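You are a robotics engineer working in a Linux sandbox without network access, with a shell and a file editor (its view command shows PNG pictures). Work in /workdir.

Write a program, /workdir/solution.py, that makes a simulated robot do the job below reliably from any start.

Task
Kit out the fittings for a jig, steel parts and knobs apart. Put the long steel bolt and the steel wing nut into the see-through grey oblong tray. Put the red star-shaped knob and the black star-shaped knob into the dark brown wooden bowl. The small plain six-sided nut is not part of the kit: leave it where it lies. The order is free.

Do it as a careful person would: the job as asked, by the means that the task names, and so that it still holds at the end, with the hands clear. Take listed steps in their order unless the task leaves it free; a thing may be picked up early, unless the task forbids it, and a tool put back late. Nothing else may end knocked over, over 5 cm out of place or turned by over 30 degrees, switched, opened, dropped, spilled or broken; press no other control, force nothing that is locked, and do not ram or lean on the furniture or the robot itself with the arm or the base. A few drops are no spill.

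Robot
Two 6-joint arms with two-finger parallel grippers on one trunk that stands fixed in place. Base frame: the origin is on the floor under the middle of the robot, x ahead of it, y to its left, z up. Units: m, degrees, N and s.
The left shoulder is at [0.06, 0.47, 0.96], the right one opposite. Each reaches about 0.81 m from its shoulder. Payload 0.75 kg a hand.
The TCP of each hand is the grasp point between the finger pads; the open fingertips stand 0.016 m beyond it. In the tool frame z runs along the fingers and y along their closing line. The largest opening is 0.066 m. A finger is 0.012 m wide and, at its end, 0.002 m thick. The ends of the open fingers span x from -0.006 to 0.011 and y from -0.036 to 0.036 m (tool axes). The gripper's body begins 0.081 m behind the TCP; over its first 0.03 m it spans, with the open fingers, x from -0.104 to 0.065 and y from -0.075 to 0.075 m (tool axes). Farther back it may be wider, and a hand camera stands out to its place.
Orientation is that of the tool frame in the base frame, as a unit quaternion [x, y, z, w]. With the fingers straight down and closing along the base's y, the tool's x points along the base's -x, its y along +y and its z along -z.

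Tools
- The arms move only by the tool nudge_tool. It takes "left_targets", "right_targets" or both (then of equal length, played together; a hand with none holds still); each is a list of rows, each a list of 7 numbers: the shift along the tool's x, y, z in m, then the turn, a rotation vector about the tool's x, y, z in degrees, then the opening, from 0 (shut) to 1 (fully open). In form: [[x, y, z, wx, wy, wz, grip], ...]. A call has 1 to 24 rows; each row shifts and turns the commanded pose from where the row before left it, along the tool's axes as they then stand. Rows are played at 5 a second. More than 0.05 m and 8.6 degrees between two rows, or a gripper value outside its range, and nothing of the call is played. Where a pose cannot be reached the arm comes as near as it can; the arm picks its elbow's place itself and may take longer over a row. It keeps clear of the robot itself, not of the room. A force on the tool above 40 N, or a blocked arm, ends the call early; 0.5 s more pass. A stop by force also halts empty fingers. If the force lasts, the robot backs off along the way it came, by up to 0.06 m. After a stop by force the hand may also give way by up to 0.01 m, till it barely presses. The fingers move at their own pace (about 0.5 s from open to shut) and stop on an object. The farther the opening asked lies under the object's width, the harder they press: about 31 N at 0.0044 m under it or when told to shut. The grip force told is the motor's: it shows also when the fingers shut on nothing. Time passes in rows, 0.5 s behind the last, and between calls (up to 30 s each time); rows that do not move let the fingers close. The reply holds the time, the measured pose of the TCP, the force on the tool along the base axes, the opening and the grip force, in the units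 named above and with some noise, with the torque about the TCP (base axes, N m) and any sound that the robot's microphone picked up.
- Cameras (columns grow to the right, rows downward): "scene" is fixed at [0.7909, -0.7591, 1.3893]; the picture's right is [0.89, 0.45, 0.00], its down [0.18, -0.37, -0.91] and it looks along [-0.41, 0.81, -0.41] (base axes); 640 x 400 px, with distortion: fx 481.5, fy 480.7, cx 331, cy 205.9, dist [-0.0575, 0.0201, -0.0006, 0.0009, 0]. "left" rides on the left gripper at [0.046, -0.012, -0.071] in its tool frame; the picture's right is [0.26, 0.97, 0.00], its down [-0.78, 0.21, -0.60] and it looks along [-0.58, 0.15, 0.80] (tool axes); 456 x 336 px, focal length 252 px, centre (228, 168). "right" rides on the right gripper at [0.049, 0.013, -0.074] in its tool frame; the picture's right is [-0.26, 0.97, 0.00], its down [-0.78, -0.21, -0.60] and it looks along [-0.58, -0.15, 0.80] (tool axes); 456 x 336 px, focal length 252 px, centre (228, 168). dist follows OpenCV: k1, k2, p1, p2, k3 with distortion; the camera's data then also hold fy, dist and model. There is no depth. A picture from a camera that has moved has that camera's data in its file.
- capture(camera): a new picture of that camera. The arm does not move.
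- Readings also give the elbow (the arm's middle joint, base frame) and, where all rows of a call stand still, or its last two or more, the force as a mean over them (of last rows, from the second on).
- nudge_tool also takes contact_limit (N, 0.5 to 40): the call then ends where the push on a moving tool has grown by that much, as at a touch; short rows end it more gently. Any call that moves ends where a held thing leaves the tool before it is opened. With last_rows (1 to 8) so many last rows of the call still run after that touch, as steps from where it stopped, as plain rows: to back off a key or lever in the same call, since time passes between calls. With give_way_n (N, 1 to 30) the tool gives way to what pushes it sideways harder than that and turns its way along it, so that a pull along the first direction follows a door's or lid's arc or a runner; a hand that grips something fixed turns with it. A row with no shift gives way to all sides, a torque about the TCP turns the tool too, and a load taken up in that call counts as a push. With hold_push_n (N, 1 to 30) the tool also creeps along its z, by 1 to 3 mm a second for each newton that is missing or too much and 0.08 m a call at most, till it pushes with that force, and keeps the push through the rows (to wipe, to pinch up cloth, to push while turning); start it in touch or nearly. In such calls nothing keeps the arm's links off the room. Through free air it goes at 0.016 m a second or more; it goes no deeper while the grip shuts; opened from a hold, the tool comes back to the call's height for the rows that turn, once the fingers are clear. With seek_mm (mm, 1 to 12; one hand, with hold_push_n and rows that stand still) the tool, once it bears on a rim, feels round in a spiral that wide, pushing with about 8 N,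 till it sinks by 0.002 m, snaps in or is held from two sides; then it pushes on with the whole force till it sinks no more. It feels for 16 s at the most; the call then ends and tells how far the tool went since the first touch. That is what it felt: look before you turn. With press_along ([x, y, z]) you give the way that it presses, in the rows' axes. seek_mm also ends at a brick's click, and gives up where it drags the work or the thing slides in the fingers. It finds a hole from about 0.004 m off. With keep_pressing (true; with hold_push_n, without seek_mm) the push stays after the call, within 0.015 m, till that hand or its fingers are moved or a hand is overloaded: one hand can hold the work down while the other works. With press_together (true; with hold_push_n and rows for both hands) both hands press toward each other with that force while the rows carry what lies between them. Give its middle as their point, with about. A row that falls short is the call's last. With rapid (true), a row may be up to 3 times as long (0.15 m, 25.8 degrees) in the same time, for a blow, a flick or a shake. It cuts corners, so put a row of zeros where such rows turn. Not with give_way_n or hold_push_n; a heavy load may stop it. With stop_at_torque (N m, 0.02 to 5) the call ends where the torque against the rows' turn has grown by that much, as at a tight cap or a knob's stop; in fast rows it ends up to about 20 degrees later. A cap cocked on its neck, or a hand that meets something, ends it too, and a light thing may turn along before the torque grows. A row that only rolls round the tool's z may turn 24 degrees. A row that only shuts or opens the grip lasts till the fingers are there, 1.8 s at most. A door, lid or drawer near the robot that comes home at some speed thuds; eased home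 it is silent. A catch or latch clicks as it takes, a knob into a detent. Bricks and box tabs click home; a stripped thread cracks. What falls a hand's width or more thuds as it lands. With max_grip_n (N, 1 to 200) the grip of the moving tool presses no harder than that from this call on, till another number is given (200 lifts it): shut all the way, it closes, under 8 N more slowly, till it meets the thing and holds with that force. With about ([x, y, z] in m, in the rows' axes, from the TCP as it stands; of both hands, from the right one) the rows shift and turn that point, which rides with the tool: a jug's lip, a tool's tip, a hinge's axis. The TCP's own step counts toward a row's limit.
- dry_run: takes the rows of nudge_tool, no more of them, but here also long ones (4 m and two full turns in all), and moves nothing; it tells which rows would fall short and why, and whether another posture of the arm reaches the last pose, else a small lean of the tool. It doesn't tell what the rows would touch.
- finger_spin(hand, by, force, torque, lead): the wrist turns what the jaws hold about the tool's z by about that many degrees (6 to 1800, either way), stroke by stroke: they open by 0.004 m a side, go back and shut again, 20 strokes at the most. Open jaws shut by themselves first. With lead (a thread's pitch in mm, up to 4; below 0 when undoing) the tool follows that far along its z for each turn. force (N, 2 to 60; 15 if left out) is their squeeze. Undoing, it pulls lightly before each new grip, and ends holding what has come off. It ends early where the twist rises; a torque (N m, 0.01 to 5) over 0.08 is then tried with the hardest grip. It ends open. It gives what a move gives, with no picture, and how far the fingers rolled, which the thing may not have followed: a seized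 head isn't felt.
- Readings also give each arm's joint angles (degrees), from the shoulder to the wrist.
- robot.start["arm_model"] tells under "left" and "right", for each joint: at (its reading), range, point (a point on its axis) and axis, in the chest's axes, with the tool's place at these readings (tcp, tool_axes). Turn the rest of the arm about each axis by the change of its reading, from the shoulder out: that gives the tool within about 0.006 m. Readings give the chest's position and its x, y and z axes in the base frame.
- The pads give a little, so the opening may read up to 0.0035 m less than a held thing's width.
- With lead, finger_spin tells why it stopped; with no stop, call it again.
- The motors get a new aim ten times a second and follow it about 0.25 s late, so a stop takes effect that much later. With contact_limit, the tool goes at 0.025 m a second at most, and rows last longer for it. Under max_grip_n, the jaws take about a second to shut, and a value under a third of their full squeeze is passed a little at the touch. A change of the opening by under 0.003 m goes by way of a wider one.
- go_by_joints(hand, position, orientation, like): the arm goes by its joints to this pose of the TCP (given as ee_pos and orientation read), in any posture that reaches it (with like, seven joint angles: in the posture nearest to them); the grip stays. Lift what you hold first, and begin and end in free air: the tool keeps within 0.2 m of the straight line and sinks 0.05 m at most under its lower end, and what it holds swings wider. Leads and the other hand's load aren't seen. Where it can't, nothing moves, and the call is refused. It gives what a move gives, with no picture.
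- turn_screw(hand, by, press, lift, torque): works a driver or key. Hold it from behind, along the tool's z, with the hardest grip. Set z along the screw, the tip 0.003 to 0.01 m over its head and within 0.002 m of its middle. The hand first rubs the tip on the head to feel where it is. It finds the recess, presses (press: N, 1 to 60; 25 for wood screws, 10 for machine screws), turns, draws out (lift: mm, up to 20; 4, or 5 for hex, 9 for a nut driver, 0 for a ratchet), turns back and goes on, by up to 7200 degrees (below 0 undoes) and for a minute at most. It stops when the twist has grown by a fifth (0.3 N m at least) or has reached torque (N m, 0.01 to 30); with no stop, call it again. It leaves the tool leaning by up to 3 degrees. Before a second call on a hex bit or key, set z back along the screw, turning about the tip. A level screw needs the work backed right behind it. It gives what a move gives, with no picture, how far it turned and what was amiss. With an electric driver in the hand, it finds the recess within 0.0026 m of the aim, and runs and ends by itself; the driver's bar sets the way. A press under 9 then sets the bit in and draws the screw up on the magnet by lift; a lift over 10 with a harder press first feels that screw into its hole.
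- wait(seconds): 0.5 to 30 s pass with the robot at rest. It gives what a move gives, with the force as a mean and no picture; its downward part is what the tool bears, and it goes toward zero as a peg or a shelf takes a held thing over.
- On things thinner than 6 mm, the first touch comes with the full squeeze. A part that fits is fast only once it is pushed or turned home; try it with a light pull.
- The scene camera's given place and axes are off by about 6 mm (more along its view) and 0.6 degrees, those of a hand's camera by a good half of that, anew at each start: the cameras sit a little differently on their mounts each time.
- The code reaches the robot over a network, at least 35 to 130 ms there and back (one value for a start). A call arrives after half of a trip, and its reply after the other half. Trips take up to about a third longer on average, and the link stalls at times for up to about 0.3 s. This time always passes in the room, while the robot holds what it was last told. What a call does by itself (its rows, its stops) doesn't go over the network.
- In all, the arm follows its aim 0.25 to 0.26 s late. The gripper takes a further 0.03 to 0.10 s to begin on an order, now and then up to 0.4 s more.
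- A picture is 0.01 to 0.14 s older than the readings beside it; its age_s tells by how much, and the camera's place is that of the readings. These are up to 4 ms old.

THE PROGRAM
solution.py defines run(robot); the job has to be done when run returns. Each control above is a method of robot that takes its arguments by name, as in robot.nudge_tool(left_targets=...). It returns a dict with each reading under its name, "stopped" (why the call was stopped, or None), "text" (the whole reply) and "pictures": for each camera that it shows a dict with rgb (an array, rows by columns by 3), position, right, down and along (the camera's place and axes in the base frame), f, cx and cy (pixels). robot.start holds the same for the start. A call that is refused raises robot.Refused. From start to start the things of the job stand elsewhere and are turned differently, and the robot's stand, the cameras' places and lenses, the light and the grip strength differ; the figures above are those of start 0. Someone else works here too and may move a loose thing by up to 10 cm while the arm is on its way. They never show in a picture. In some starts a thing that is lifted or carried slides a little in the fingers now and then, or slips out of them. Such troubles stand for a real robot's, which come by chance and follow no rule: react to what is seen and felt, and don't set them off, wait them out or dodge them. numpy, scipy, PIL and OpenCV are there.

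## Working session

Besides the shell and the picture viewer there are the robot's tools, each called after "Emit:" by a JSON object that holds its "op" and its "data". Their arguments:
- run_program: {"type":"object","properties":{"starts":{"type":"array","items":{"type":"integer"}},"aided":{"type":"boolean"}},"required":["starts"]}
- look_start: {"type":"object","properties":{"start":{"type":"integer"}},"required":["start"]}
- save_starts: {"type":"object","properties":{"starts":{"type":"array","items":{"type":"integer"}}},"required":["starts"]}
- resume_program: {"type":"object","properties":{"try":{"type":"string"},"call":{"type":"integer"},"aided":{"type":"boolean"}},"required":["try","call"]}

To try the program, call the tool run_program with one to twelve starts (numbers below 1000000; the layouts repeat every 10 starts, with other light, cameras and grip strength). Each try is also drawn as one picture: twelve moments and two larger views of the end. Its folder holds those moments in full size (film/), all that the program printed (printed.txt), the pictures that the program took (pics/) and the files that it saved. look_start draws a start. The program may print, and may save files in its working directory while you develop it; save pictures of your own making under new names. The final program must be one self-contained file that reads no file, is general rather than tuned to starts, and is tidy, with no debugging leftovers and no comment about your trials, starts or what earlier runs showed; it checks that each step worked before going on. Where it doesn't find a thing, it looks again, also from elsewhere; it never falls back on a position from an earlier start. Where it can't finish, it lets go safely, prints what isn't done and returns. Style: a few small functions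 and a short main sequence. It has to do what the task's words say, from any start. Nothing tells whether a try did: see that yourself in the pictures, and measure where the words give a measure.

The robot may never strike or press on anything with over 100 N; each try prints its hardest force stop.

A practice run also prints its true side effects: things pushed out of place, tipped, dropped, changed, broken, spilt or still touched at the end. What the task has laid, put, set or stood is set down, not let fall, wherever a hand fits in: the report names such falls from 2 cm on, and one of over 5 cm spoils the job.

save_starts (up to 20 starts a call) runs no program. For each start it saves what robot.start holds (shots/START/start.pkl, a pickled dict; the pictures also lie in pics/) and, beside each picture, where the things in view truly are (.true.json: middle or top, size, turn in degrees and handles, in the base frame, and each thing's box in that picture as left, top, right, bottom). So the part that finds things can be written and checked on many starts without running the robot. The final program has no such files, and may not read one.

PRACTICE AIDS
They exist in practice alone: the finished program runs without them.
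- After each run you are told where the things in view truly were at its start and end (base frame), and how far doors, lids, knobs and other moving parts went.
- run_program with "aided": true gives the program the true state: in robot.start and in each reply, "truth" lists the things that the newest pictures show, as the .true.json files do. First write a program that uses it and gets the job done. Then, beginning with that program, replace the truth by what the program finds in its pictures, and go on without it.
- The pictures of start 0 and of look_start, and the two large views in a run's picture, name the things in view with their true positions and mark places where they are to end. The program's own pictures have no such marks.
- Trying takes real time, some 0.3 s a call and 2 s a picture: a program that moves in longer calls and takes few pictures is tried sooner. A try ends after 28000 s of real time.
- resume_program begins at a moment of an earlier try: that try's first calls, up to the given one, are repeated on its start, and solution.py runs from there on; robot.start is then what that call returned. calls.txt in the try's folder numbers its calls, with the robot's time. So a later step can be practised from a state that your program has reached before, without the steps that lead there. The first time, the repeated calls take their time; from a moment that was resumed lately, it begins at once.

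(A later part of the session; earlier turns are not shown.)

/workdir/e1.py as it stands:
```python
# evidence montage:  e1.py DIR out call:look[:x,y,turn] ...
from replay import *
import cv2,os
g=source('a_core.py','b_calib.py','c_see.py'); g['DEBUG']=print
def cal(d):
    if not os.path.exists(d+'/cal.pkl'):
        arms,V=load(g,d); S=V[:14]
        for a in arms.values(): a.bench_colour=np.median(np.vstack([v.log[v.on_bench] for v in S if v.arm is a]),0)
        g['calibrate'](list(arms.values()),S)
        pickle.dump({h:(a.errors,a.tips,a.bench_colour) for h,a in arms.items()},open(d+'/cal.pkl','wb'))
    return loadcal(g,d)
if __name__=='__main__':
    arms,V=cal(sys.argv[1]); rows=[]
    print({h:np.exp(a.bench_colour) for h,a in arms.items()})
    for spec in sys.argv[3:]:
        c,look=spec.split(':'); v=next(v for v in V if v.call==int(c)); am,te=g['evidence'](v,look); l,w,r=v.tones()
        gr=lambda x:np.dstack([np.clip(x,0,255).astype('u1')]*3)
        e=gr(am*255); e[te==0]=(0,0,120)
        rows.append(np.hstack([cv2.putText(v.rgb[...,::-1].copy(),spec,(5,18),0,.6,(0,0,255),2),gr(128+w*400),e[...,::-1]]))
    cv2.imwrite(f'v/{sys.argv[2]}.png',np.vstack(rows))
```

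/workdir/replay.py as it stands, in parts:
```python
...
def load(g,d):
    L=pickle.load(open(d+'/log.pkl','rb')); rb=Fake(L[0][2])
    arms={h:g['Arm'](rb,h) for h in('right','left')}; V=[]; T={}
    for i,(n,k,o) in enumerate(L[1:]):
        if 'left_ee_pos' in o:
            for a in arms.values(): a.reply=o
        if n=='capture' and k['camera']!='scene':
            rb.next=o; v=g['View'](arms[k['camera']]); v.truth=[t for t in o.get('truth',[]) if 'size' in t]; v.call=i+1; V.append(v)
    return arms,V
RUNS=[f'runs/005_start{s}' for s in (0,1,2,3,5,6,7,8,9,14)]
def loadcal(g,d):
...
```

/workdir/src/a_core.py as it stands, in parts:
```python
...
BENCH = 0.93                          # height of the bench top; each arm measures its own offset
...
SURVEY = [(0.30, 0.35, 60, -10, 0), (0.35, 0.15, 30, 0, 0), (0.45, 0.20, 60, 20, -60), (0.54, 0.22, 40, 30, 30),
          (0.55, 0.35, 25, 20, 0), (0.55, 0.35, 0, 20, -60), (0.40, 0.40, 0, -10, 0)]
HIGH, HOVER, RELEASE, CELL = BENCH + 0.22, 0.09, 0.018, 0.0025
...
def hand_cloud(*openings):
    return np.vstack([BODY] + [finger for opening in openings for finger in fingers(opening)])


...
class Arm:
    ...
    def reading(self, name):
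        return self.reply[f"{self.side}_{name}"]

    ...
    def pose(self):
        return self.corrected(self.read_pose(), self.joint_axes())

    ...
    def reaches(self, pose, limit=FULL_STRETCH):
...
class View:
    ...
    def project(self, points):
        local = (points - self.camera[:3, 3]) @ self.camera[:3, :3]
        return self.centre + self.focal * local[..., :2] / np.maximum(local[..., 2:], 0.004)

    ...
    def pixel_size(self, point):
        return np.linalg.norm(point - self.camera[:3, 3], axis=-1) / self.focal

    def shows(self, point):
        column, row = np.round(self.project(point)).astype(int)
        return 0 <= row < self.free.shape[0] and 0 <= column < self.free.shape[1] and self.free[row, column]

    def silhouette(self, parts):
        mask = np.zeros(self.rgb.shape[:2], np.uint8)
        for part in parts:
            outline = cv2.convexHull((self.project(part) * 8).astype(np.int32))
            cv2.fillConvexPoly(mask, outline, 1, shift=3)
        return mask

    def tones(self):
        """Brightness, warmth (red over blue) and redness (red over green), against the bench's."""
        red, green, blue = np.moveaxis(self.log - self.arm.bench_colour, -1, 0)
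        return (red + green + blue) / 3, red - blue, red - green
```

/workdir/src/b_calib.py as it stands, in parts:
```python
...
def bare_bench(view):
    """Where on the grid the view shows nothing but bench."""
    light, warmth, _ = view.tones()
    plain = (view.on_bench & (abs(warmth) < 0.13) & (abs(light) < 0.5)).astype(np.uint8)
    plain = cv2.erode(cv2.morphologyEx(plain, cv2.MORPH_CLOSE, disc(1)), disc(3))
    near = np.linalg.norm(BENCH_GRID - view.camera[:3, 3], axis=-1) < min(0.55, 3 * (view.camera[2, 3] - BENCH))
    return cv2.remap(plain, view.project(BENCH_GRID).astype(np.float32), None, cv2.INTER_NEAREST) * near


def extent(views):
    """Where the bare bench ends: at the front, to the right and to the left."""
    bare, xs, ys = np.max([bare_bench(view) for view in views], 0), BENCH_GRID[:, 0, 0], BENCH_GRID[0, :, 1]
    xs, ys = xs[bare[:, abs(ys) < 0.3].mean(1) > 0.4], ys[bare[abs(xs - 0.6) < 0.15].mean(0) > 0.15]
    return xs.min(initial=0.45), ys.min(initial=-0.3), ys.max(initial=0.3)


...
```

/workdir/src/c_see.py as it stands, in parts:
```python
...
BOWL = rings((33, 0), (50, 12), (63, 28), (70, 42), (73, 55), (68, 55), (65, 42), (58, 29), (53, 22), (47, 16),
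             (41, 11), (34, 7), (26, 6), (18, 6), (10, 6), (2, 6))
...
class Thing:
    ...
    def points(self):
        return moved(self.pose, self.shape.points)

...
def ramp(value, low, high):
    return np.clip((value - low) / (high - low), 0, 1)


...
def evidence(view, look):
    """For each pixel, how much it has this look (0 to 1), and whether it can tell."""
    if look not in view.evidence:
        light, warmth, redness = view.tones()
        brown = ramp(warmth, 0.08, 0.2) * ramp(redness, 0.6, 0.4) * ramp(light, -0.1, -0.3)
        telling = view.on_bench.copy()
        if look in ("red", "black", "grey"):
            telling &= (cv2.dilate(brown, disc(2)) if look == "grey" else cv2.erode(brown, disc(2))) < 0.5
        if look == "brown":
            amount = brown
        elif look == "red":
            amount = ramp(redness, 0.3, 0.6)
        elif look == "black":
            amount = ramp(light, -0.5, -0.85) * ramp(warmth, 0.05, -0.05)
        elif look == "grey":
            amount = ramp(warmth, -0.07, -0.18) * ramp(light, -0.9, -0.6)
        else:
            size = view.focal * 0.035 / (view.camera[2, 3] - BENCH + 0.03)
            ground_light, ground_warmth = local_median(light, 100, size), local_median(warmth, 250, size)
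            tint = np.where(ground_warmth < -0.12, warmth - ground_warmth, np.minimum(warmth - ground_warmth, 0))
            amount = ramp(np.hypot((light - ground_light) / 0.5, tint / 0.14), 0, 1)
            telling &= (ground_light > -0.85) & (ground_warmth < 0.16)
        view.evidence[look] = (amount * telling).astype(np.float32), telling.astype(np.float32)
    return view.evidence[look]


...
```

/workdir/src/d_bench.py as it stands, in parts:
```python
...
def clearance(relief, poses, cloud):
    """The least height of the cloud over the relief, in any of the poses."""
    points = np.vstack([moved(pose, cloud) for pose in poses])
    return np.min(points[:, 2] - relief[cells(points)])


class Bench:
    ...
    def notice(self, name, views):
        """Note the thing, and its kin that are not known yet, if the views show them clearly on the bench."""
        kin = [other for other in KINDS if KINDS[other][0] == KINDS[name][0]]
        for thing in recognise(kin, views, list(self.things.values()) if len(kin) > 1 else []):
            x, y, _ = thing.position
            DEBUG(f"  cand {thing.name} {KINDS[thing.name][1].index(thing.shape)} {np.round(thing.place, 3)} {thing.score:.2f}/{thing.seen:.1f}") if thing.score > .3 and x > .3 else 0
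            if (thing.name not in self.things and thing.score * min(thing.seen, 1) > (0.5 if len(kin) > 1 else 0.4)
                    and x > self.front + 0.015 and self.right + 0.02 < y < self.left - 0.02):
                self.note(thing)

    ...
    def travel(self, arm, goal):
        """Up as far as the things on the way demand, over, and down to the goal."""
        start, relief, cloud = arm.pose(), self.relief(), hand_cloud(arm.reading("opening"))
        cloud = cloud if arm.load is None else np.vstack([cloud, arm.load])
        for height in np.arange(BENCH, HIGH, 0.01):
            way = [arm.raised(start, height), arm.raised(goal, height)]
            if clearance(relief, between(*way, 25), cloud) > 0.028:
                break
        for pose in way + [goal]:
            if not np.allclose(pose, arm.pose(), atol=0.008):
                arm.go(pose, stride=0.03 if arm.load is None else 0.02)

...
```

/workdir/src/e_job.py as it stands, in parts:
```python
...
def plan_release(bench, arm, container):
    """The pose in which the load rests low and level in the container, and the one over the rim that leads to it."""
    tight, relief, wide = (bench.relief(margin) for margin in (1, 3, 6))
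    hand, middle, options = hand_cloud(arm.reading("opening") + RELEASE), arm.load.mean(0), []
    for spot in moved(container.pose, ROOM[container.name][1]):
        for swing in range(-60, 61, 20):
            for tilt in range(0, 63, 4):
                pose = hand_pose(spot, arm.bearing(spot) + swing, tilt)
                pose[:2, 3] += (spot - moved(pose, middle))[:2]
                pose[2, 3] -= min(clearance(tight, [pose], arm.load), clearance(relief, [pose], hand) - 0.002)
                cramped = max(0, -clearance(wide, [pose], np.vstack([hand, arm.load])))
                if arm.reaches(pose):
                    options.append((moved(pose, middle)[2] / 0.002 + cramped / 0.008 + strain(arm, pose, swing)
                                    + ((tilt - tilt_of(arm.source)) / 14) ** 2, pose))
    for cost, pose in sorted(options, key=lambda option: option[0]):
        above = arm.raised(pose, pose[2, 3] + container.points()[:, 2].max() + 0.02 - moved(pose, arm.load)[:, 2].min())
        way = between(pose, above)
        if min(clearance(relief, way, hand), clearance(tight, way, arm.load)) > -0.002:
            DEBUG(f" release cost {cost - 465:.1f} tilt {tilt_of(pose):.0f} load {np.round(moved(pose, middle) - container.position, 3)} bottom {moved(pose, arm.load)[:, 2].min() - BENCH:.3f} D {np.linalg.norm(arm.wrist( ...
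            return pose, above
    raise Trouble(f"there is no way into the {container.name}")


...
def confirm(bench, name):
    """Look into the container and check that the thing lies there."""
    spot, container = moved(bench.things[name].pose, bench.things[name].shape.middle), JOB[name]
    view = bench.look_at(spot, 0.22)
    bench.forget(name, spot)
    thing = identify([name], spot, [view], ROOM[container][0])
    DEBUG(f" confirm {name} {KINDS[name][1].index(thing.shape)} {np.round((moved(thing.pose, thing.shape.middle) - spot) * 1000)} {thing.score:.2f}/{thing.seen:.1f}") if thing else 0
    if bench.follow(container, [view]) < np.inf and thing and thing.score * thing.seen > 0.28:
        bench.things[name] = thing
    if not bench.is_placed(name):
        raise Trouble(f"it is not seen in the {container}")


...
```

View /workdir/v/a.png

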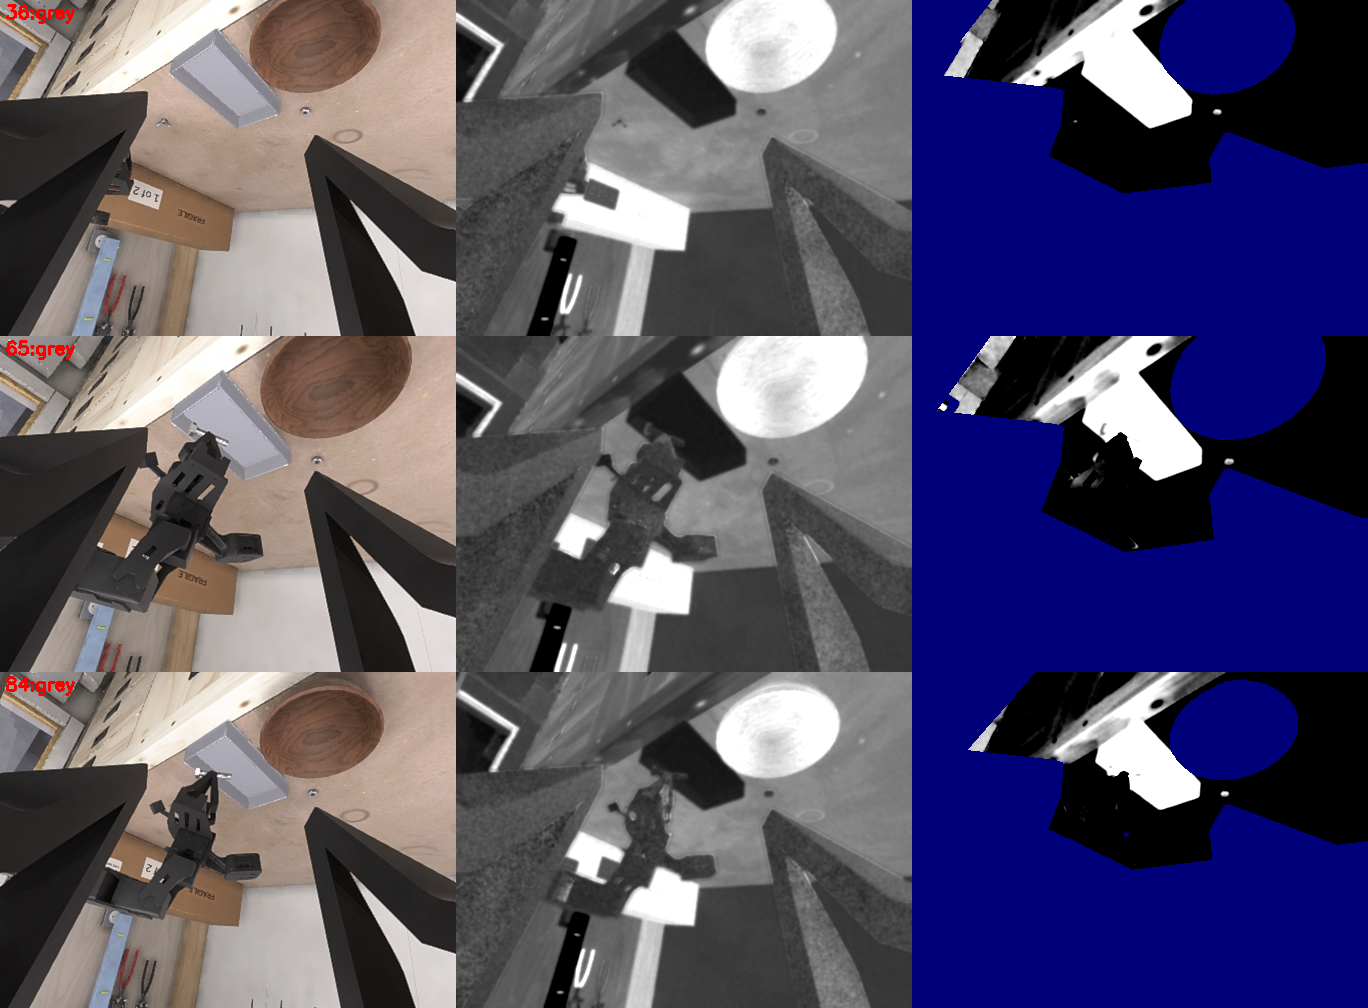

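View /workdir/v/b.png

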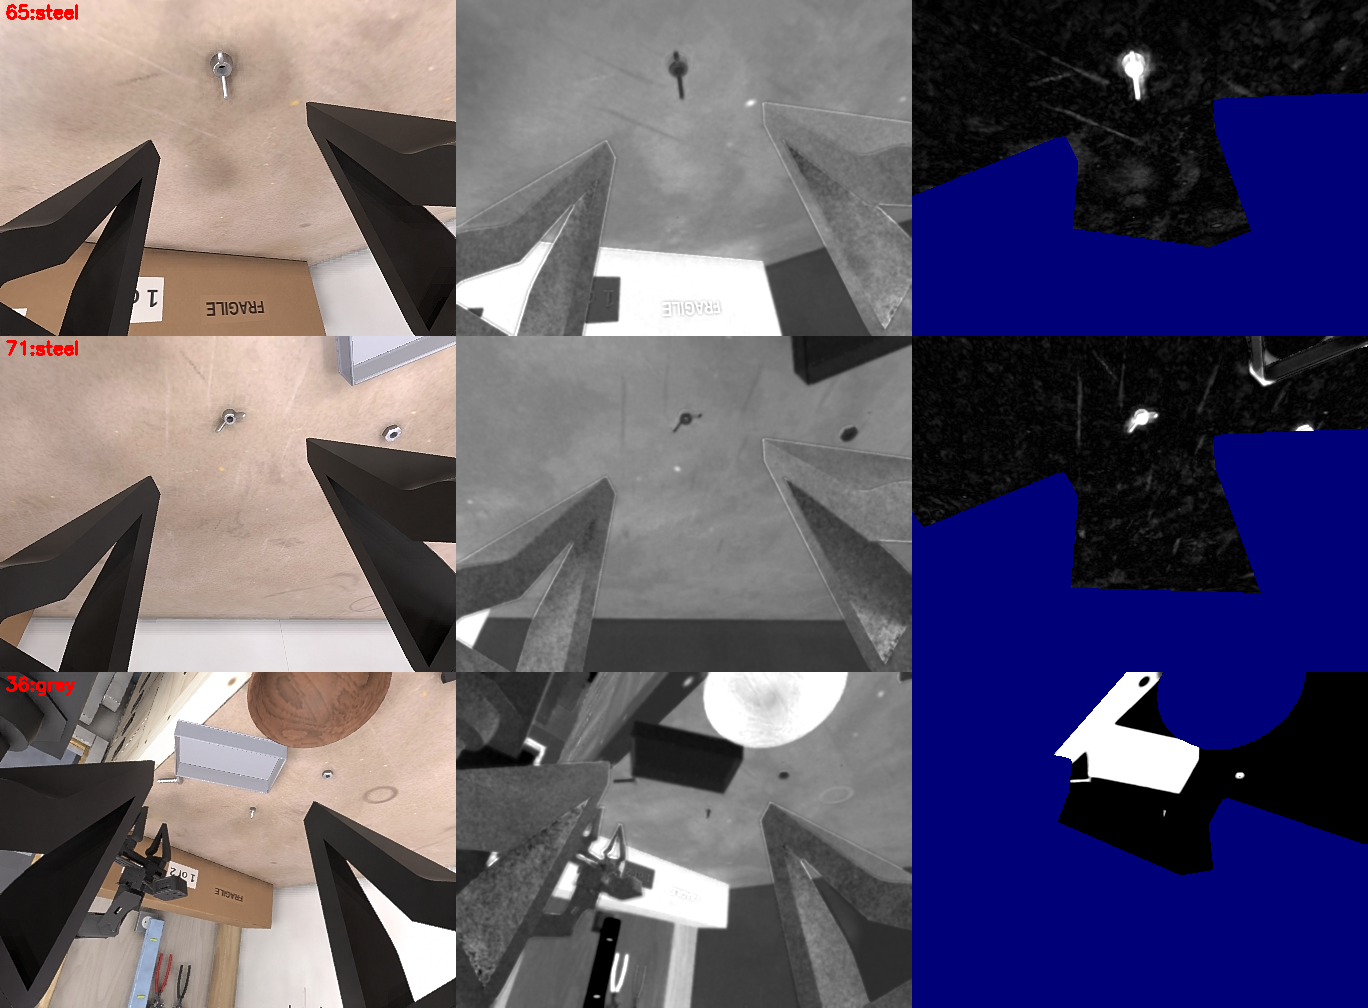

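```bash
cd /workdir && cat > e2.py <<'E'
from e1 import *
g['DEBUG']=lambda t:0
D=RUNS+sorted(glob.glob('runs/00[678]_start*'))
out=[]
for d in D[int(sys.argv[1])::2]:
    arms,V=cal(d); S=[v for h in arms for v in [w for w in V if w.arm.side==h][:7]]
    T=g['recognise'](['tray'],S,[])[0]; B=g['recognise'](['bowl'],S,[])[0]
    for h in arms:
        A=[];E=[]
        for v in S:
            if v.arm.side!=h: continue
            m=v.silhouette([T.points()]); am,te=g['evidence'](v,'grey'); l,w,r=v.tones()
            F=np.stack([l,w,r,v.rgb.min(2),v.rgb.max(2)],-1); far=cv2.dilate(m,g['disc'](8))==0
            A.append(F[(cv2.erode(m,g['disc'](3))>0)&(te>0)]); E.append(F[far&(am>.4)&(l>-.05)])
        A=np.vstack(A);E=np.vstack(E); out.append((d,h,A[::7],E[::3]))
        P=lambda X:' '.join(str(np.round(np.percentile(X[:,k],[3,50,97]),2)) for k in(0,1,2)) if len(X)>20 else '-'
        print(d[8:],h[0],np.round(np.exp(arms[h].bench_colour)),'T',P(A),'E',P(E),flush=True)
pickle.dump(out,open(f'grey{sys.argv[1]}.pkl','wb'))
E
(OMP_NUM_THREADS=1 python3 e2.py 0 > o0.txt 2>&1 & OMP_NUM_THREADS=1 python3 e2.py 1 > o1.txt 2>&1; wait); cat o0.txt o1.txt
```

```text
_start0 r [184. 165. 154.] T [-0.38 -0.04  0.16] [-0.27 -0.23 -0.21] [-0.13 -0.1  -0.09] E [0.16 0.44 0.44] [-0.18 -0.17 -0.12] [-0.12 -0.11 -0.08]
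_start0 l [176. 155. 144.] T [-0.38 -0.11  0.09] [-0.29 -0.26 -0.23] [-0.13 -0.12 -0.1 ] E [0.29 0.41 0.5 ] [-0.19 -0.17 -0.12] [-0.13 -0.12 -0.09]
_start2 r [174. 151. 142.] T [-0.28 -0.01  0.28] [-0.27 -0.23 -0.19] [-0.14 -0.11 -0.08] E [0.15 0.42 0.49] [-0.23 -0.17 -0.12] [-0.15 -0.13 -0.1 ]
_start2 l [208. 173. 159.] T [-0.23 -0.12 -0.03] [-0.29 -0.26 -0.21] [-0.15 -0.13 -0.08] E [0.16 0.36 0.37] [-0.27 -0.23 -0.13] [-0.18 -0.18 -0.11]
_start5 r [193. 178. 165.] T [-0.4   0.04  0.27] [-0.29 -0.25 -0.19] [-0.13 -0.11 -0.08] E [-0.03  0.37  0.37] [-0.36 -0.16 -0.12] [-0.19 -0.08 -0.08]
_start5 l [201. 177. 159.] T [-0.21 -0.01  0.19] [-0.27 -0.26 -0.21] [-0.13 -0.12 -0.09] E [0.04 0.35 0.37] [-0.24 -0.18 -0.12] [-0.13 -0.13 -0.09]
_start7 r [161. 137. 122.] T [-0.29  0.09  0.16] [-0.28 -0.25 -0.22] [-0.13 -0.11 -0.09] E [0.15 0.53 0.59] [-0.21 -0.16 -0.12] [-0.14 -0.11 -0.07]
_start7 l [165. 151. 140.] T [-0.26 -0.06  0.04] [-0.28 -0.24 -0.22] [-0.13 -0.11 -0.1 ] E [0.32 0.47 0.53] [-0.21 -0.17 -0.12] [-0.13 -0.11 -0.09]
_start9 r [209. 187. 172.] T [-0.4  -0.02  0.17] [-0.26 -0.22 -0.17] [-0.12 -0.1  -0.07] E [0.17 0.32 0.32] [-0.19 -0.19 -0.13] [-0.12 -0.11 -0.09]
_start9 l [211. 188. 172.] T [-0.28 -0.13 -0.05] [-0.29 -0.26 -0.19] [-0.14 -0.12 -0.08] E [0.24 0.31 0.31] [-0.2  -0.2  -0.13] [-0.11 -0.11 -0.08]
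_start20 r [178. 164. 151.] T [-0.39 -0.01  0.09] [-0.27 -0.23 -0.22] [-0.12 -0.1  -0.09] E [0.21 0.45 0.46] [-0.17 -0.15 -0.12] [-0.09 -0.08 -0.07]
_start20 l [185. 165. 152.] T [-0.3  -0.14  0.13] [-0.28 -0.26 -0.23] [-0.13 -0.12 -0.1 ] E [0.29 0.44 0.44] [-0.2  -0.19 -0.12] [-0.11 -0.11 -0.08]
_start22 r [175. 156. 144.] T [-0.35 -0.    0.31] [-0.26 -0.23 -0.19] [-0.12 -0.11 -0.08] E [0.19 0.49 0.49] [-0.21 -0.18 -0.12] [-0.13 -0.12 -0.1 ]
_start22 l [177. 155. 141.] T [-0.33 -0.04  0.02] [-0.28 -0.25 -0.2 ] [-0.14 -0.12 -0.08] E [0.23 0.4  0.46] [-0.22 -0.17 -0.12] [-0.13 -0.12 -0.1 ]
_start24 r [159. 136. 119.] T [-0.29  0.1   0.21] [-0.28 -0.24 -0.21] [-0.12 -0.1  -0.08] E [0.08 0.48 0.59] [-0.26 -0.21 -0.12] [-0.15 -0.13 -0.09]
_start24 l [193. 161. 143.] T [-0.48 -0.01  0.06] [-0.29 -0.24 -0.17] [-0.13 -0.11 -0.06] E [0.29 0.42 0.46] [-0.3  -0.22 -0.12] [-0.18 -0.16 -0.09]
_start25 r [160. 143. 132.] T [-0.39  0.09  0.51] [-0.27 -0.26 -0.17] [-0.12 -0.11 -0.08] E [-0.01  0.39  0.5 ] [-0.36 -0.17 -0.12] [-0.18 -0.11 -0.08]
_start25 l [185. 162. 149.] T [-0.25 -0.06  0.43] [-0.27 -0.25 -0.14] [-0.13 -0.12 -0.09] E [-0.04  0.41  0.45] [-0.35 -0.18 -0.12] [-0.18 -0.13 -0.09]
_start27 r [192. 170. 158.] T [-0.31  0.05  0.14] [-0.27 -0.23 -0.2 ] [-0.11 -0.1  -0.08] E [0.14 0.38 0.4 ] [-0.19 -0.14 -0.12] [-0.12 -0.1  -0.06]
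_start27 l [178. 153. 136.] T [-0.18  0.03  0.08] [-0.28 -0.24 -0.23] [-0.12 -0.11 -0.1 ] E [0.24 0.32 0.42] [-0.18 -0.15 -0.12] [-0.11 -0.1  -0.08]
_start1 r [153. 132. 113.] T [-0.26  0.11  0.3 ] [-0.3  -0.25 -0.22] [-0.14 -0.11 -0.1 ] E [0.11 0.55 0.65] [-0.25 -0.17 -0.12] [-0.15 -0.12 -0.06]
_start1 l [182. 153. 133.] T [-0.23 -0.01  0.18] [-0.3  -0.25 -0.23] [-0.13 -0.11 -0.1 ] E [0.3  0.45 0.51] [-0.31 -0.2  -0.12] [-0.17 -0.14 -0.1 ]
_start3 r [163. 147. 133.] T [-0.43 -0.08 -0.  ] [-0.28 -0.24 -0.21] [-0.13 -0.11 -0.09] E [0.24 0.5  0.54] [-0.18 -0.15 -0.12] [-0.1  -0.09 -0.08]
_start3 l [175. 155. 140.] T [-0.33 -0.11  0.03] [-0.27 -0.25 -0.22] [-0.13 -0.11 -0.1 ] E [0.27 0.5  0.51] [-0.23 -0.22 -0.14] [-0.12 -0.12 -0.09]
_start6 r [190. 169. 160.] T [-0.29  0.13  0.25] [-0.28 -0.26 -0.2 ] [-0.12 -0.12 -0.09] E [0.11 0.37 0.41] [-0.17 -0.16 -0.12] [-0.12 -0.11 -0.08]
_start6 l [190. 171. 166.] T [-0.19  0.01  0.37] [-0.29 -0.23 -0.  ] [-0.13 -0.11  0.  ] E [0.   0.38 0.39] [-0.21 -0.14 -0.12] [-0.12 -0.11 -0.09]
_start8 r [182. 164. 147.] T [-0.2   0.2   0.35] [-0.28 -0.27 -0.22] [-0.13 -0.12 -0.1 ] E [0.21 0.45 0.46] [-0.21 -0.18 -0.12] [-0.11 -0.1  -0.08]
_start8 l [162. 149. 139.] T [-0.35 -0.02  0.41] [-0.31 -0.27 -0.22] [-0.14 -0.12 -0.09] E [0.29 0.39 0.49] [-0.19 -0.17 -0.12] [-0.11 -0.1  -0.08]
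_start14 r [202. 175. 161.] T [-0.35 -0.01  0.16] [-0.27 -0.23 -0.19] [-0.12 -0.1  -0.08] E [0.08 0.3  0.36] [-0.21 -0.19 -0.12] [-0.14 -0.13 -0.08]
_start14 l [192. 169. 159.] T [-0.48 -0.09 -0.03] [-0.28 -0.23 -0.16] [-0.13 -0.11 -0.06] E [0.21 0.34 0.4 ] [-0.21 -0.18 -0.12] [-0.14 -0.12 -0.09]
_start21 r [185. 160. 150.] T [-0.33 -0.    0.15] [-0.29 -0.24 -0.21] [-0.13 -0.11 -0.09] E [0.18 0.4  0.43] [-0.23 -0.18 -0.12] [-0.15 -0.13 -0.08]
_start21 l [203. 174. 163.] T [-0.14 -0.02  0.08] [-0.27 -0.23 -0.21] [-0.12 -0.11 -0.1 ] E [0.22 0.36 0.37] [-0.22 -0.22 -0.14] [-0.16 -0.15 -0.11]
_start23 r [182. 166. 154.] T [-0.23  0.08  0.43] [-0.28 -0.24 -0.17] [-0.14 -0.11 -0.09] E [0.27 0.44 0.44] [-0.18 -0.17 -0.12] [-0.11 -0.09 -0.08]
_start23 l [184. 166. 157.] T [-0.14  0.03  0.16] [-0.27 -0.24 -0.22] [-0.14 -0.11 -0.1 ] E [0.35 0.42 0.43] [-0.18 -0.16 -0.12] [-0.13 -0.11 -0.09]
_start22 r [175. 156. 144.] T [-0.36 -0.01  0.31] [-0.26 -0.23 -0.18] [-0.12 -0.11 -0.08] E [0.21 0.49 0.49] [-0.2  -0.18 -0.12] [-0.12 -0.12 -0.1 ]
_start22 l [177. 155. 142.] T [-0.33 -0.05  0.02] [-0.28 -0.25 -0.2 ] [-0.14 -0.12 -0.08] E [0.25 0.4  0.46] [-0.22 -0.18 -0.12] [-0.13 -0.12 -0.1 ]
_start26 r [213. 189. 175.] T [-0.41  0.1   0.22] [-0.27 -0.26 -0.2 ] [-0.12 -0.11 -0.08] E [0.11 0.3  0.3 ] [-0.2  -0.19 -0.13] [-0.12 -0.12 -0.09]
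_start26 l [224. 196. 182.] T [-0.41  0.01  0.11] [-0.28 -0.25 -0.2 ] [-0.13 -0.12 -0.09] E [0.15 0.26 0.26] [-0.21 -0.21 -0.14] [-0.13 -0.13 -0.1 ]
```

```bash
cd /workdir && python3 - <<'E'
import pickle,numpy as np,cv2
np.set_printoptions(suppress=True,precision=2,linewidth=170)
O=pickle.load(open('grey0.pkl','rb'))+pickle.load(open('grey1.pkl','rb'))
A=np.vstack([o[2] for o in O]);E=np.vstack([o[3] for o in O])
for n,X in(('tray',A),('edge',E)):
    print(n,len(X)); H,_,_=np.histogram2d(X[:,4],X[:,1],[[0,150,180,200,215,225,235,245,250,256],[-.5,-.3,-.26,-.23,-.2,-.18,-.16,-.14,-.12,.5]]); print(np.round(H/len(X)*1000).astype(int))
E
```

```text
tray 111683
[[  4  85 120  78  13   7   1   0   0]
 [  1  63 187  99   2   1   0   0   0]
 [  0  16  70  72   0   0   0   0   0]
 [  0  39  23   9   0   0   0   0   1]
 [  0  19  27   3   2   1   0   0   0]
 [  0  13  14   1   0   0   0   0   0]
 [  0   1   6   1   2   1   0   0   0]
 [  0   0   1   1   1   0   0   0   0]
 [  0   0   1   2   4   2   1   0   0]]
edge 311310
[[  1   0   0   0   0   0   0   1   0]
 [ 10   2   1   2   1   2   2   4   1]
 [  6   2   1   1   1   1   1   4   2]
 [  2   1   1   1   1   2   7  13   4]
 [  1   0   3   4  10  18  15  17   5]
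 [  0   0   0   3   8  14  16  18   6]
 [  0   0   2  22  25  29  30  26   7]
 [  0   0   3  19  14  14  14  13   3]
 [  7  16  26 113 132 107 101  50  10]]
```

```bash
cd /workdir && cat > e3.py <<'E'
from e1 import *
D=[f'runs/{x}' for x in '006_start20 007_start21 008_start22 007_start23 007_start24 008_start25 008_start26 008_start27 005_start8 005_start9'.split()]
G=g['BENCH_GRID']; xs=G[:,0,0]; ys=G[0,:,1]; ims=[]
for d in D:
    arms,V=cal(d); S=[v for h in arms for v in [w for w in V if w.arm.side==h][:7]]
    bare=np.array([g['bare_bench'](v) for v in S])
    cov=np.array([cv2.remap(v.on_bench.astype('u1'),v.project(G).astype('f4'),None,cv2.INTER_NEAREST)*(np.linalg.norm(G-v.camera[:3,3],axis=-1)<min(.55,3*(v.camera[2,3]-.93))) for v in S])
    rgb=sum(cv2.remap(v.rgb,v.project(G).astype('f4'),None,cv2.INTER_LINEAR)*c[...,None].astype('f4') for v,c in zip(S,cov))/(cov.sum(0)[...,None]+1e-3)
    fr=bare.sum(0)/(cov.sum(0)+1e-3)
    im=np.hstack([rgb[:260],np.dstack([fr[:260]*255]*3)]).astype('u1'); f=g['extent'](S)[0]; im[int((f-.24)/.0015)]=(255,0,0)
    ims.append(cv2.resize(im,None,fx=.5,fy=.5,interpolation=cv2.INTER_AREA))
    p=bare[:,:,abs(ys)<.4].sum((0,2))/(cov[:,:,abs(ys)<.4].sum((0,2))+1)
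    print(d[9:],'%.3f'%f,' '.join('%d'%(x*9.9) for x in p[40:200:7]))
print(np.round(xs[40:200:7],3))
cv2.imwrite('v/a.png',np.vstack([np.hstack(ims[i:i+2]) for i in range(0,10,2)])[...,::-1])
E
python3 e3.py
```

```text
start20 0.330 0 0 1 4 9 9 9 9 9 9 9 9 9 9 7 7 6 6 6 5 4 4 4
start21 0.338 0 0 0 0 9 8 7 7 7 6 6 5 5 5 4 4 4 4 4 4 5 5 5
start22 0.339 0 0 0 0 5 9 9 9 9 9 9 9 8 8 8 8 7 7 7 7 7 7 6
start23 0.338 0 0 0 0 8 9 9 9 9 9 9 9 9 9 8 7 5 5 4 4 3 3 3
start24 0.331 0 0 0 4 7 6 6 6 5 5 5 5 5 4 4 4 4 5 6 6 7 8 8
start25 0.318 0 1 2 3 6 5 4 5 5 3 1 2 2 2 4 4 4 4 4 4 3 3 3
start26 0.339 0 0 0 0 5 5 4 4 4 4 5 5 4 4 4 4 5 5 6 7 8 9 9
start27 0.322 0 1 1 3 9 9 9 9 8 7 6 6 5 4 4 4 3 3 3 3 4 5 6
start8 0.331 0 0 0 4 7 6 6 6 7 7 7 7 7 7 7 7 6 5 5 5 6 6 6
start9 0.339 0 0 0 0 8 8 8 8 8 7 7 7 6 5 4 4 4 4 4 5 5 5 6
[0.3  0.31 0.32 0.33 0.34 0.35 0.36 0.37 0.38 0.39 0.41 0.42 0.43 0.44 0.45 0.46 0.47 0.48 0.49 0.5  0.51 0.52 0.53]
```

View /workdir/v/a.png

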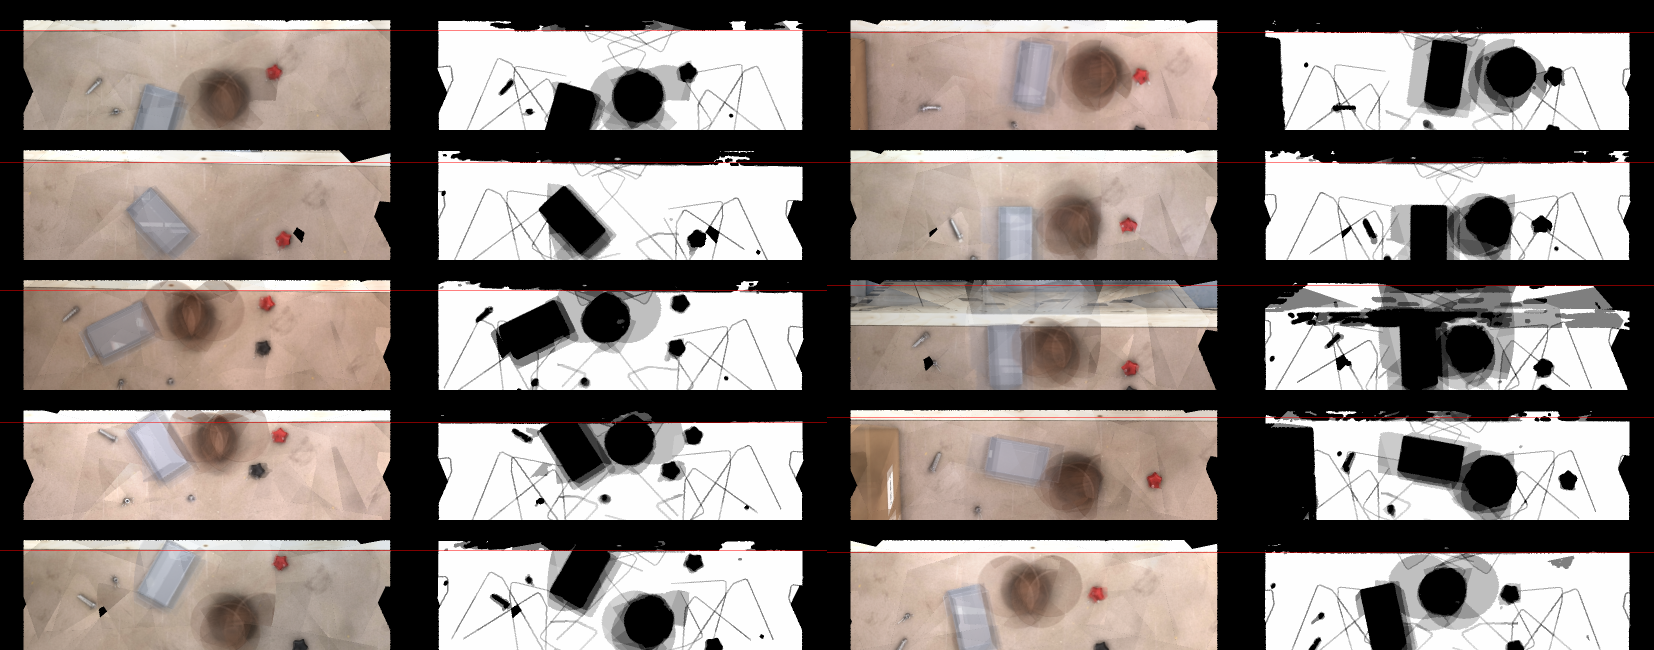

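```bash
cd /workdir && cat > cov2.py <<'E'
from e1 import *
import itertools,copy
arms,V=cal('runs/008_start25'); hp=g['hand_pose']
P=g['grid']((.34,.82),(-.48,.12),(.94,.94),step=.01)
def cover(arm,v0,spec,mirror):
    a,o,h,t,r=spec; v=copy.copy(v0); pose=hp((a,arm.outward*o,1.15),-arm.outward*h,t,-arm.outward*r)
    v.camera=pose@arm.mount; Q=P*[1,mirror,1]; px=np.round(v.project(Q)).astype(int)
    free=cv2.erode(v.free.astype('u1'),g['disc'](6),borderValue=0)
    ok=(px[:,0]>=0)&(px[:,0]<456)&(px[:,1]>=0)&(px[:,1]<336); ok[ok]=free[px[ok,1],px[ok,0]]>0
    return ok*np.clip((.0021-v.pixel_size(Q))/.0006,0,1)
R,L=arms['right'],arms['left']; vr=V[0]; vl=V[7]
def total(S): return sum(cover(R,vr,s,1)+cover(L,vl,s,1) for s in S)
reach=np.minimum(np.hypot(P[:,0]-.06,P[:,1]+.47),np.hypot(P[:,0]-.06,P[:,1]-.47))<.8
def loss(c): return (np.maximum(0,2.5-c)**2*reach).mean()
S=list(g['SURVEY']); base=total(S); ims=[base]
for k in range(2):
    C=[]
    for s in itertools.product((.3,.35,.4,.45,.5,.55,.6),(.15,.2,.25,.3,.35,.4),(-30,0,30,60),(-10,0,10,20,30),(-60,-30,0,30,60)):
        if abs(s[2]+s[4])>90: continue
        if R.reaches(hp((s[0],-s[1],1.15),s[2],s[3],s[4]),.57): C.append((loss(base+total([s])),s))
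    C.sort(); print(loss(base),C[:6]); base=base+total([C[0][1]]); ims.append(base)
cv2.imwrite('v/a.png',np.hstack([cv2.resize(np.clip(i*60,0,255).astype('u1').reshape(49,-1),None,fx=6,fy=6,interpolation=0) for i in ims]))
E
python3 cov2.py
```

```text
0.4099890812411312 [(np.float64(0.18898730586801496), (0.4, 0.35, 0, 10, -60)), (np.float64(0.19015289717529435), (0.4, 0.4, 30, 10, -30)), (np.float64(0.1902361115445711), (0.45, 0.35, 0, 0, -60)), (np.float64(0.1902361115445711), (0.45, 0.35, 30, 0, -30)), (np.float64(0.1902361115445711), (0.45, 0.35, 60, 0, 0)), (np.float64(0.19037404098874477), (0.45, 0.4, 0, 0, -60))]
0.18898730586801496 [(np.float64(0.09309306676915696), (0.55, 0.35, 0, 30, -60)), (np.float64(0.09392071880119172), (0.55, 0.4, 30, 30, -30)), (np.float64(0.09420468347959172), (0.55, 0.35, 30, 30, -30)), (np.float64(0.09748063556742494), (0.55, 0.3, 30, 30, 0)), (np.float64(0.10023174777116706), (0.55, 0.4, 0, 30, -60)), (np.float64(0.10027750534016965), (0.55, 0.3, 0, 30, -60))]
```

View /workdir/v/a.png

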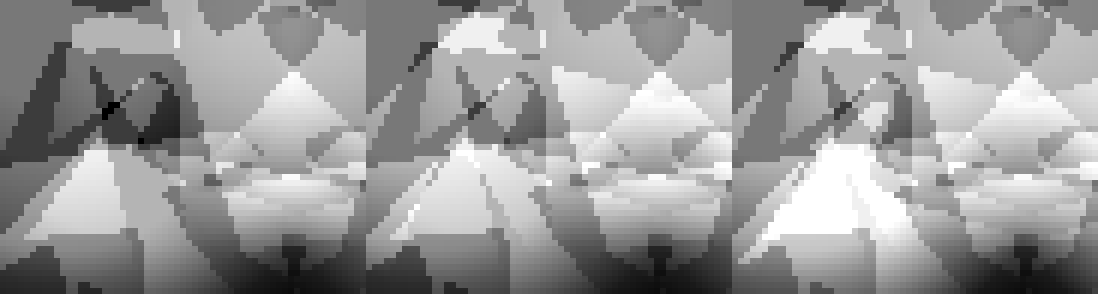

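```bash
cd /workdir && sed -i 's/def loss(c): .*/def loss(c): return (np.maximum(0,2.2-c)**2*reach*(P[:,0]<.7)).mean()/' cov2.py && python3 cov2.py && python3 - <<'E'
def sub(f, old, new, count=1):
    s=open(f).read(); assert old in s,(f,old); open(f,'w').write(s.replace(old,new,count))
A='src/a_core.py'; B='src/b_calib.py'; C='src/c_see.py'; D='src/d_bench.py'; J='src/e_job.py'
sub(A,'''        for part in parts:
            outline = cv2.convexHull((self.project(part) * 8).astype(np.int32))
            cv2.fillConvexPoly(mask, outline, 1, shift=3)
''','''        for part in parts:
            ahead = part[(part - self.camera[:3, 3]) @ self.camera[:3, 2] > -0.02 * self.own]
            if len(ahead):
                cv2.fillConvexPoly(mask, cv2.convexHull((self.project(ahead) * 8).astype(np.int32)), 1, shift=3)
''')
sub(A,"> -0.02 * self.own]","> 0]")
sub(C,'''            amount = ramp(warmth, -0.07, -0.18) * ramp(light, -0.9, -0.6)
''','''            amount = ramp(warmth, -0.13, -0.21) * ramp(light, -0.9, -0.6)
            telling &= view.log[..., 0] < np.log(242)       # an overexposed red says nothing of the tint
''')
sub(B,"plain = (view.on_bench & (abs(warmth) < 0.13) & (abs(light) < 0.5)).astype(np.uint8)","plain = (view.on_bench & (abs(warmth - 0.02) < 0.11) & (abs(light + 0.1) < 0.4)).astype(np.uint8)")
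sub(B,'''    xs, ys = xs[bare[:, abs(ys) < 0.3].mean(1) > 0.4], ys[bare[abs(xs - 0.6) < 0.15].mean(0) > 0.15]
    return xs.min(initial=0.45), ys.min(initial=-0.3), ys.max(initial=0.3)''','''    before = xs[(bare[:, abs(ys) < 0.45].mean(1) < 0.3) & (xs < 0.5)]
    across = ys[bare[abs(xs - 0.6) < 0.15].mean(0) > 0.15]
    return before.max(initial=0.3), across.min(initial=-0.3), across.max(initial=0.3)''')
E
sed -i 's/p=bare\[:,:,abs(ys)<.4\].*/p=bare.max(0)[:,abs(ys)<.45].mean(1)/' e3.py && python3 e3.py; cat > e4.py <<'E'
from e1 import *
arms,V=cal('runs/008_start25'); v=V[0]
for h,v in (('r',V[0]),('l',V[7])):
  print([ (np.min((g['moved'](v.tool,f)-v.camera[:3,3])@v.camera[:3,2])).round(3) for o in (0,.066) for f in g['fingers'](o)])
E
python3 e4.py
```

```text
0.15777160097568105 [(np.float64(0.02133576619057424), (0.45, 0.4, 0, 0, -60)), (np.float64(0.02133576619057424), (0.45, 0.4, 30, 0, -30)), (np.float64(0.02133576619057424), (0.45, 0.4, 60, 0, 0)), (np.float64(0.021343377305052123), (0.4, 0.4, 0, 10, -60)), (np.float64(0.021348450991324458), (0.4, 0.4, 30, 10, -30)), (np.float64(0.021500209819984732), (0.4, 0.35, 0, 10, -60))]
0.02133576619057424 [(np.float64(0.0036525150724854498), (0.35, 0.3, -30, -10, -30)), (np.float64(0.003946753133278708), (0.35, 0.25, 0, -10, 0)), (np.float64(0.004061843735671647), (0.35, 0.25, -30, -10, -30)), (np.float64(0.004126546281412571), (0.4, 0.4, 0, -10, -30)), (np.float64(0.00420571148170371), (0.45, 0.2, 0, 20, 60)), (np.float64(0.004278786358814245), (0.4, 0.3, 30, 20, 60))]
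start20 0.330 0 0 0 4 9 9 9 9 9 9 9 9 9 9 9 9 8 8 8 7 7 6 6
start21 0.336 0 0 0 0 9 9 9 8 8 7 7 7 7 6 6 6 6 6 6 7 7 7 8
start22 0.338 0 0 0 0 5 9 9 9 9 9 9 9 9 9 8 8 8 8 8 8 8 8 8
start23 0.338 0 0 0 0 9 9 9 9 9 9 9 9 9 9 9 8 7 7 7 7 6 6 6
start24 0.329 0 0 0 3 9 8 8 7 7 7 6 6 6 6 6 6 6 7 7 7 8 8 9
start25 0.438 0 1 6 8 9 9 9 9 2 3 0 1 0 0 7 7 7 6 6 6 6 7 6
start26 0.338 0 0 0 0 7 7 6 6 6 6 6 6 7 7 7 7 8 8 8 9 9 9 9
start27 0.331 0 0 0 2 9 9 9 9 8 8 7 7 7 6 6 5 5 5 5 5 6 7 7
start8 0.330 0 0 0 3 8 8 8 7 8 8 8 8 8 8 8 8 8 8 8 8 8 8 8
start9 0.338 0 0 0 0 9 9 9 9 9 9 8 8 8 7 6 6 6 6 7 7 7 8 8
[0.3  0.31 0.32 0.33 0.34 0.35 0.36 0.37 0.38 0.39 0.41 0.42 0.43 0.44 0.45 0.46 0.47 0.48 0.49 0.5  0.51 0.52 0.53]
[np.float64(0.018), np.float64(0.013), np.float64(0.023), np.float64(0.008)]
[np.float64(0.012), np.float64(0.017), np.float64(0.007), np.float64(0.023)]
```

```bash
cd /workdir && python3 - <<'E'
def sub(f, old, new, count=1):
    s=open(f).read(); assert old in s,(f,old); open(f,'w').write(s.replace(old,new,count))
A='src/a_core.py'; B='src/b_calib.py'; C='src/c_see.py'; D='src/d_bench.py'; J='src/e_job.py'
sub(A,"(0.55, 0.35, 0, 20, -60), (0.40, 0.40, 0, -10, 0)]","(0.55, 0.35, 0, 20, -60), (0.45, 0.38, 30, 0, -30), (0.40, 0.40, 0, -10, 0)]")
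sub(D,'''        """Up as far as the things on the way demand, over, and down to the goal."""
        start, relief, cloud = arm.pose(), self.relief(), hand_cloud(arm.reading("opening"))
''','''        """Up, over and down to the goal; high enough for the tallest thing, wherever it may stand by now."""
        start, cloud = arm.pose(), hand_cloud(arm.reading("opening"))
        relief = np.maximum(self.relief(), BENCH + BOWL[:, 2].max())
''')
sub(D,"cloud) > 0.028:","cloud) > 0.02:")
sub(D,'''            if (thing.name not in self.things and thing.score * min(thing.seen, 1) > (0.5 if len(kin) > 1 else 0.4)
                    and x > self.front + 0.015 and''','''            if (thing.name not in self.things and thing.score * min(thing.seen, 1) > 0.5
                    and x > self.front + 0.01 and''')
sub(J,"thing.score * thing.seen > 0.28","thing.score > 0.33 and thing.seen > 0.2")
sub(J,"pose[2, 3] -= min(clearance(tight, [pose], arm.load), clearance(relief, [pose], hand) - 0.002)","pose[2, 3] -= min(clearance(tight, [pose], arm.load), clearance(relief, [pose], hand)) - 0.002")
s=open('replay.py').read()
s=s.replace("rb.next=o; v=g['View'](arms[k['camera']]); v.truth=[t for t in o.get('truth',[]) if 'size' in t]; v.call=i+1; V.append(v)\n    return arms,V\n","rb.next=o; v=g['View'](arms[k['camera']],*([arms['left' if k['camera']=='right' else 'right']] if len(V)>=16 and arms['left'].tips is not None else [])); v.truth=[t for t in o.get('truth',[]) if 'size' in t]; v.call=i+1; V.append(v)\n    return arms,V\n")
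open('replay.py','w').write(s)
E
cat > e5.py <<'E'
from e1 import *
g['DEBUG']=lambda t:0
D=sorted(glob.glob('runs/00[678]_start*'))
for d in D[int(sys.argv[1])::2]:
    arms,V=cal(d); S=V[:14]
    if d.endswith('25'): V=[v for v in V if v.call<97]
    for n in('tray','bowl'):
        T=g['recognise']([n],S,[])[0]; o=[]
        for v in V[14:60]:
            if v.shows(T.position) and v.pixel_size(T.position)>.0007 and v.camera[2,3]>1.1 and v.pixel_size(T.position)<.0021:
                t=g['settle'](T,[v],T.shape.radius/10); sh=np.linalg.norm(t.points()-T.points(),axis=1).max()
                o.append((v.call,sh*1000,t.score,t.seen))
        o=np.array(o)
        print(d[9:],n,'%.2f/%.1f'%(T.score,T.seen),len(o),'shift med %.1f'%np.median(o[:,1]),'score med %.2f'%np.median(o[:,2]),' | '.join('%d %.0f %.2f/%.1f'%tuple(x) for x in o if x[1]>8 or x[2]<.7),flush=True)
E
(OMP_NUM_THREADS=1 python3 e5.py 0 > o0.txt 2>&1 & OMP_NUM_THREADS=1 python3 e5.py 1 > o1.txt 2>&1; wait); cat o0.txt o1.txt
```

```text
start20 tray 0.95/2.1 10 shift med 7.0 score med 0.92 78 10 0.89/0.8 | 130 9 0.90/1.0 | 138 8 0.91/1.0 | 168 8 0.91/1.0 | 176 10 0.90/1.0
start20 bowl 0.90/2.7 6 shift med 6.3 score med 0.84 78 12 0.76/1.0
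start22 tray 0.92/2.7 4 shift med 3.6 score med 0.94 
start22 bowl 0.91/2.1 6 shift med 3.6 score med 0.93 87 9 0.89/0.6
start24 tray 0.95/2.2 7 shift med 5.4 score med 0.94 137 13 0.94/0.5
start24 bowl 0.68/2.5 4 shift med 4.2 score med 0.86 
start25 tray 0.84/2.8 13 shift med 5.7 score med 0.94 68 9 0.92/0.9 | 79 12 0.90/0.8 | 90 10 0.90/0.8
start25 bowl 0.88/3.0 13 shift med 3.3 score med 0.96 
start27 tray 0.95/2.7 11 shift med 4.7 score med 0.95 128 16 0.95/0.2 | 172 17 0.96/0.2
start27 bowl 0.97/2.4 18 shift med 2.9 score med 0.89 167 8 0.69/0.5
start21 tray 0.92/2.0 8 shift med 2.8 score med 0.95 
start21 bowl 0.95/2.2 9 shift med 1.9 score med 0.91 
start23 tray 0.93/2.9 9 shift med 8.1 score med 0.94 94 8 0.95/0.5 | 99 13 0.94/0.4 | 129 9 0.93/0.9 | 148 10 0.94/0.9 | 176 8 0.94/0.8
start23 bowl 0.97/2.7 9 shift med 1.6 score med 0.90 94 13 0.75/0.3
start22 tray 0.91/2.7 9 shift med 5.4 score med 0.93 
start22 bowl 0.89/2.1 18 shift med 3.7 score med 0.90 105 9 0.91/0.9
start26 tray 0.94/2.7 19 shift med 5.2 score med 0.94 
start26 bowl 0.81/2.5 7 shift med 6.8 score med 0.78 202 10 0.72/1.0 | 206 8 0.68/0.8
```

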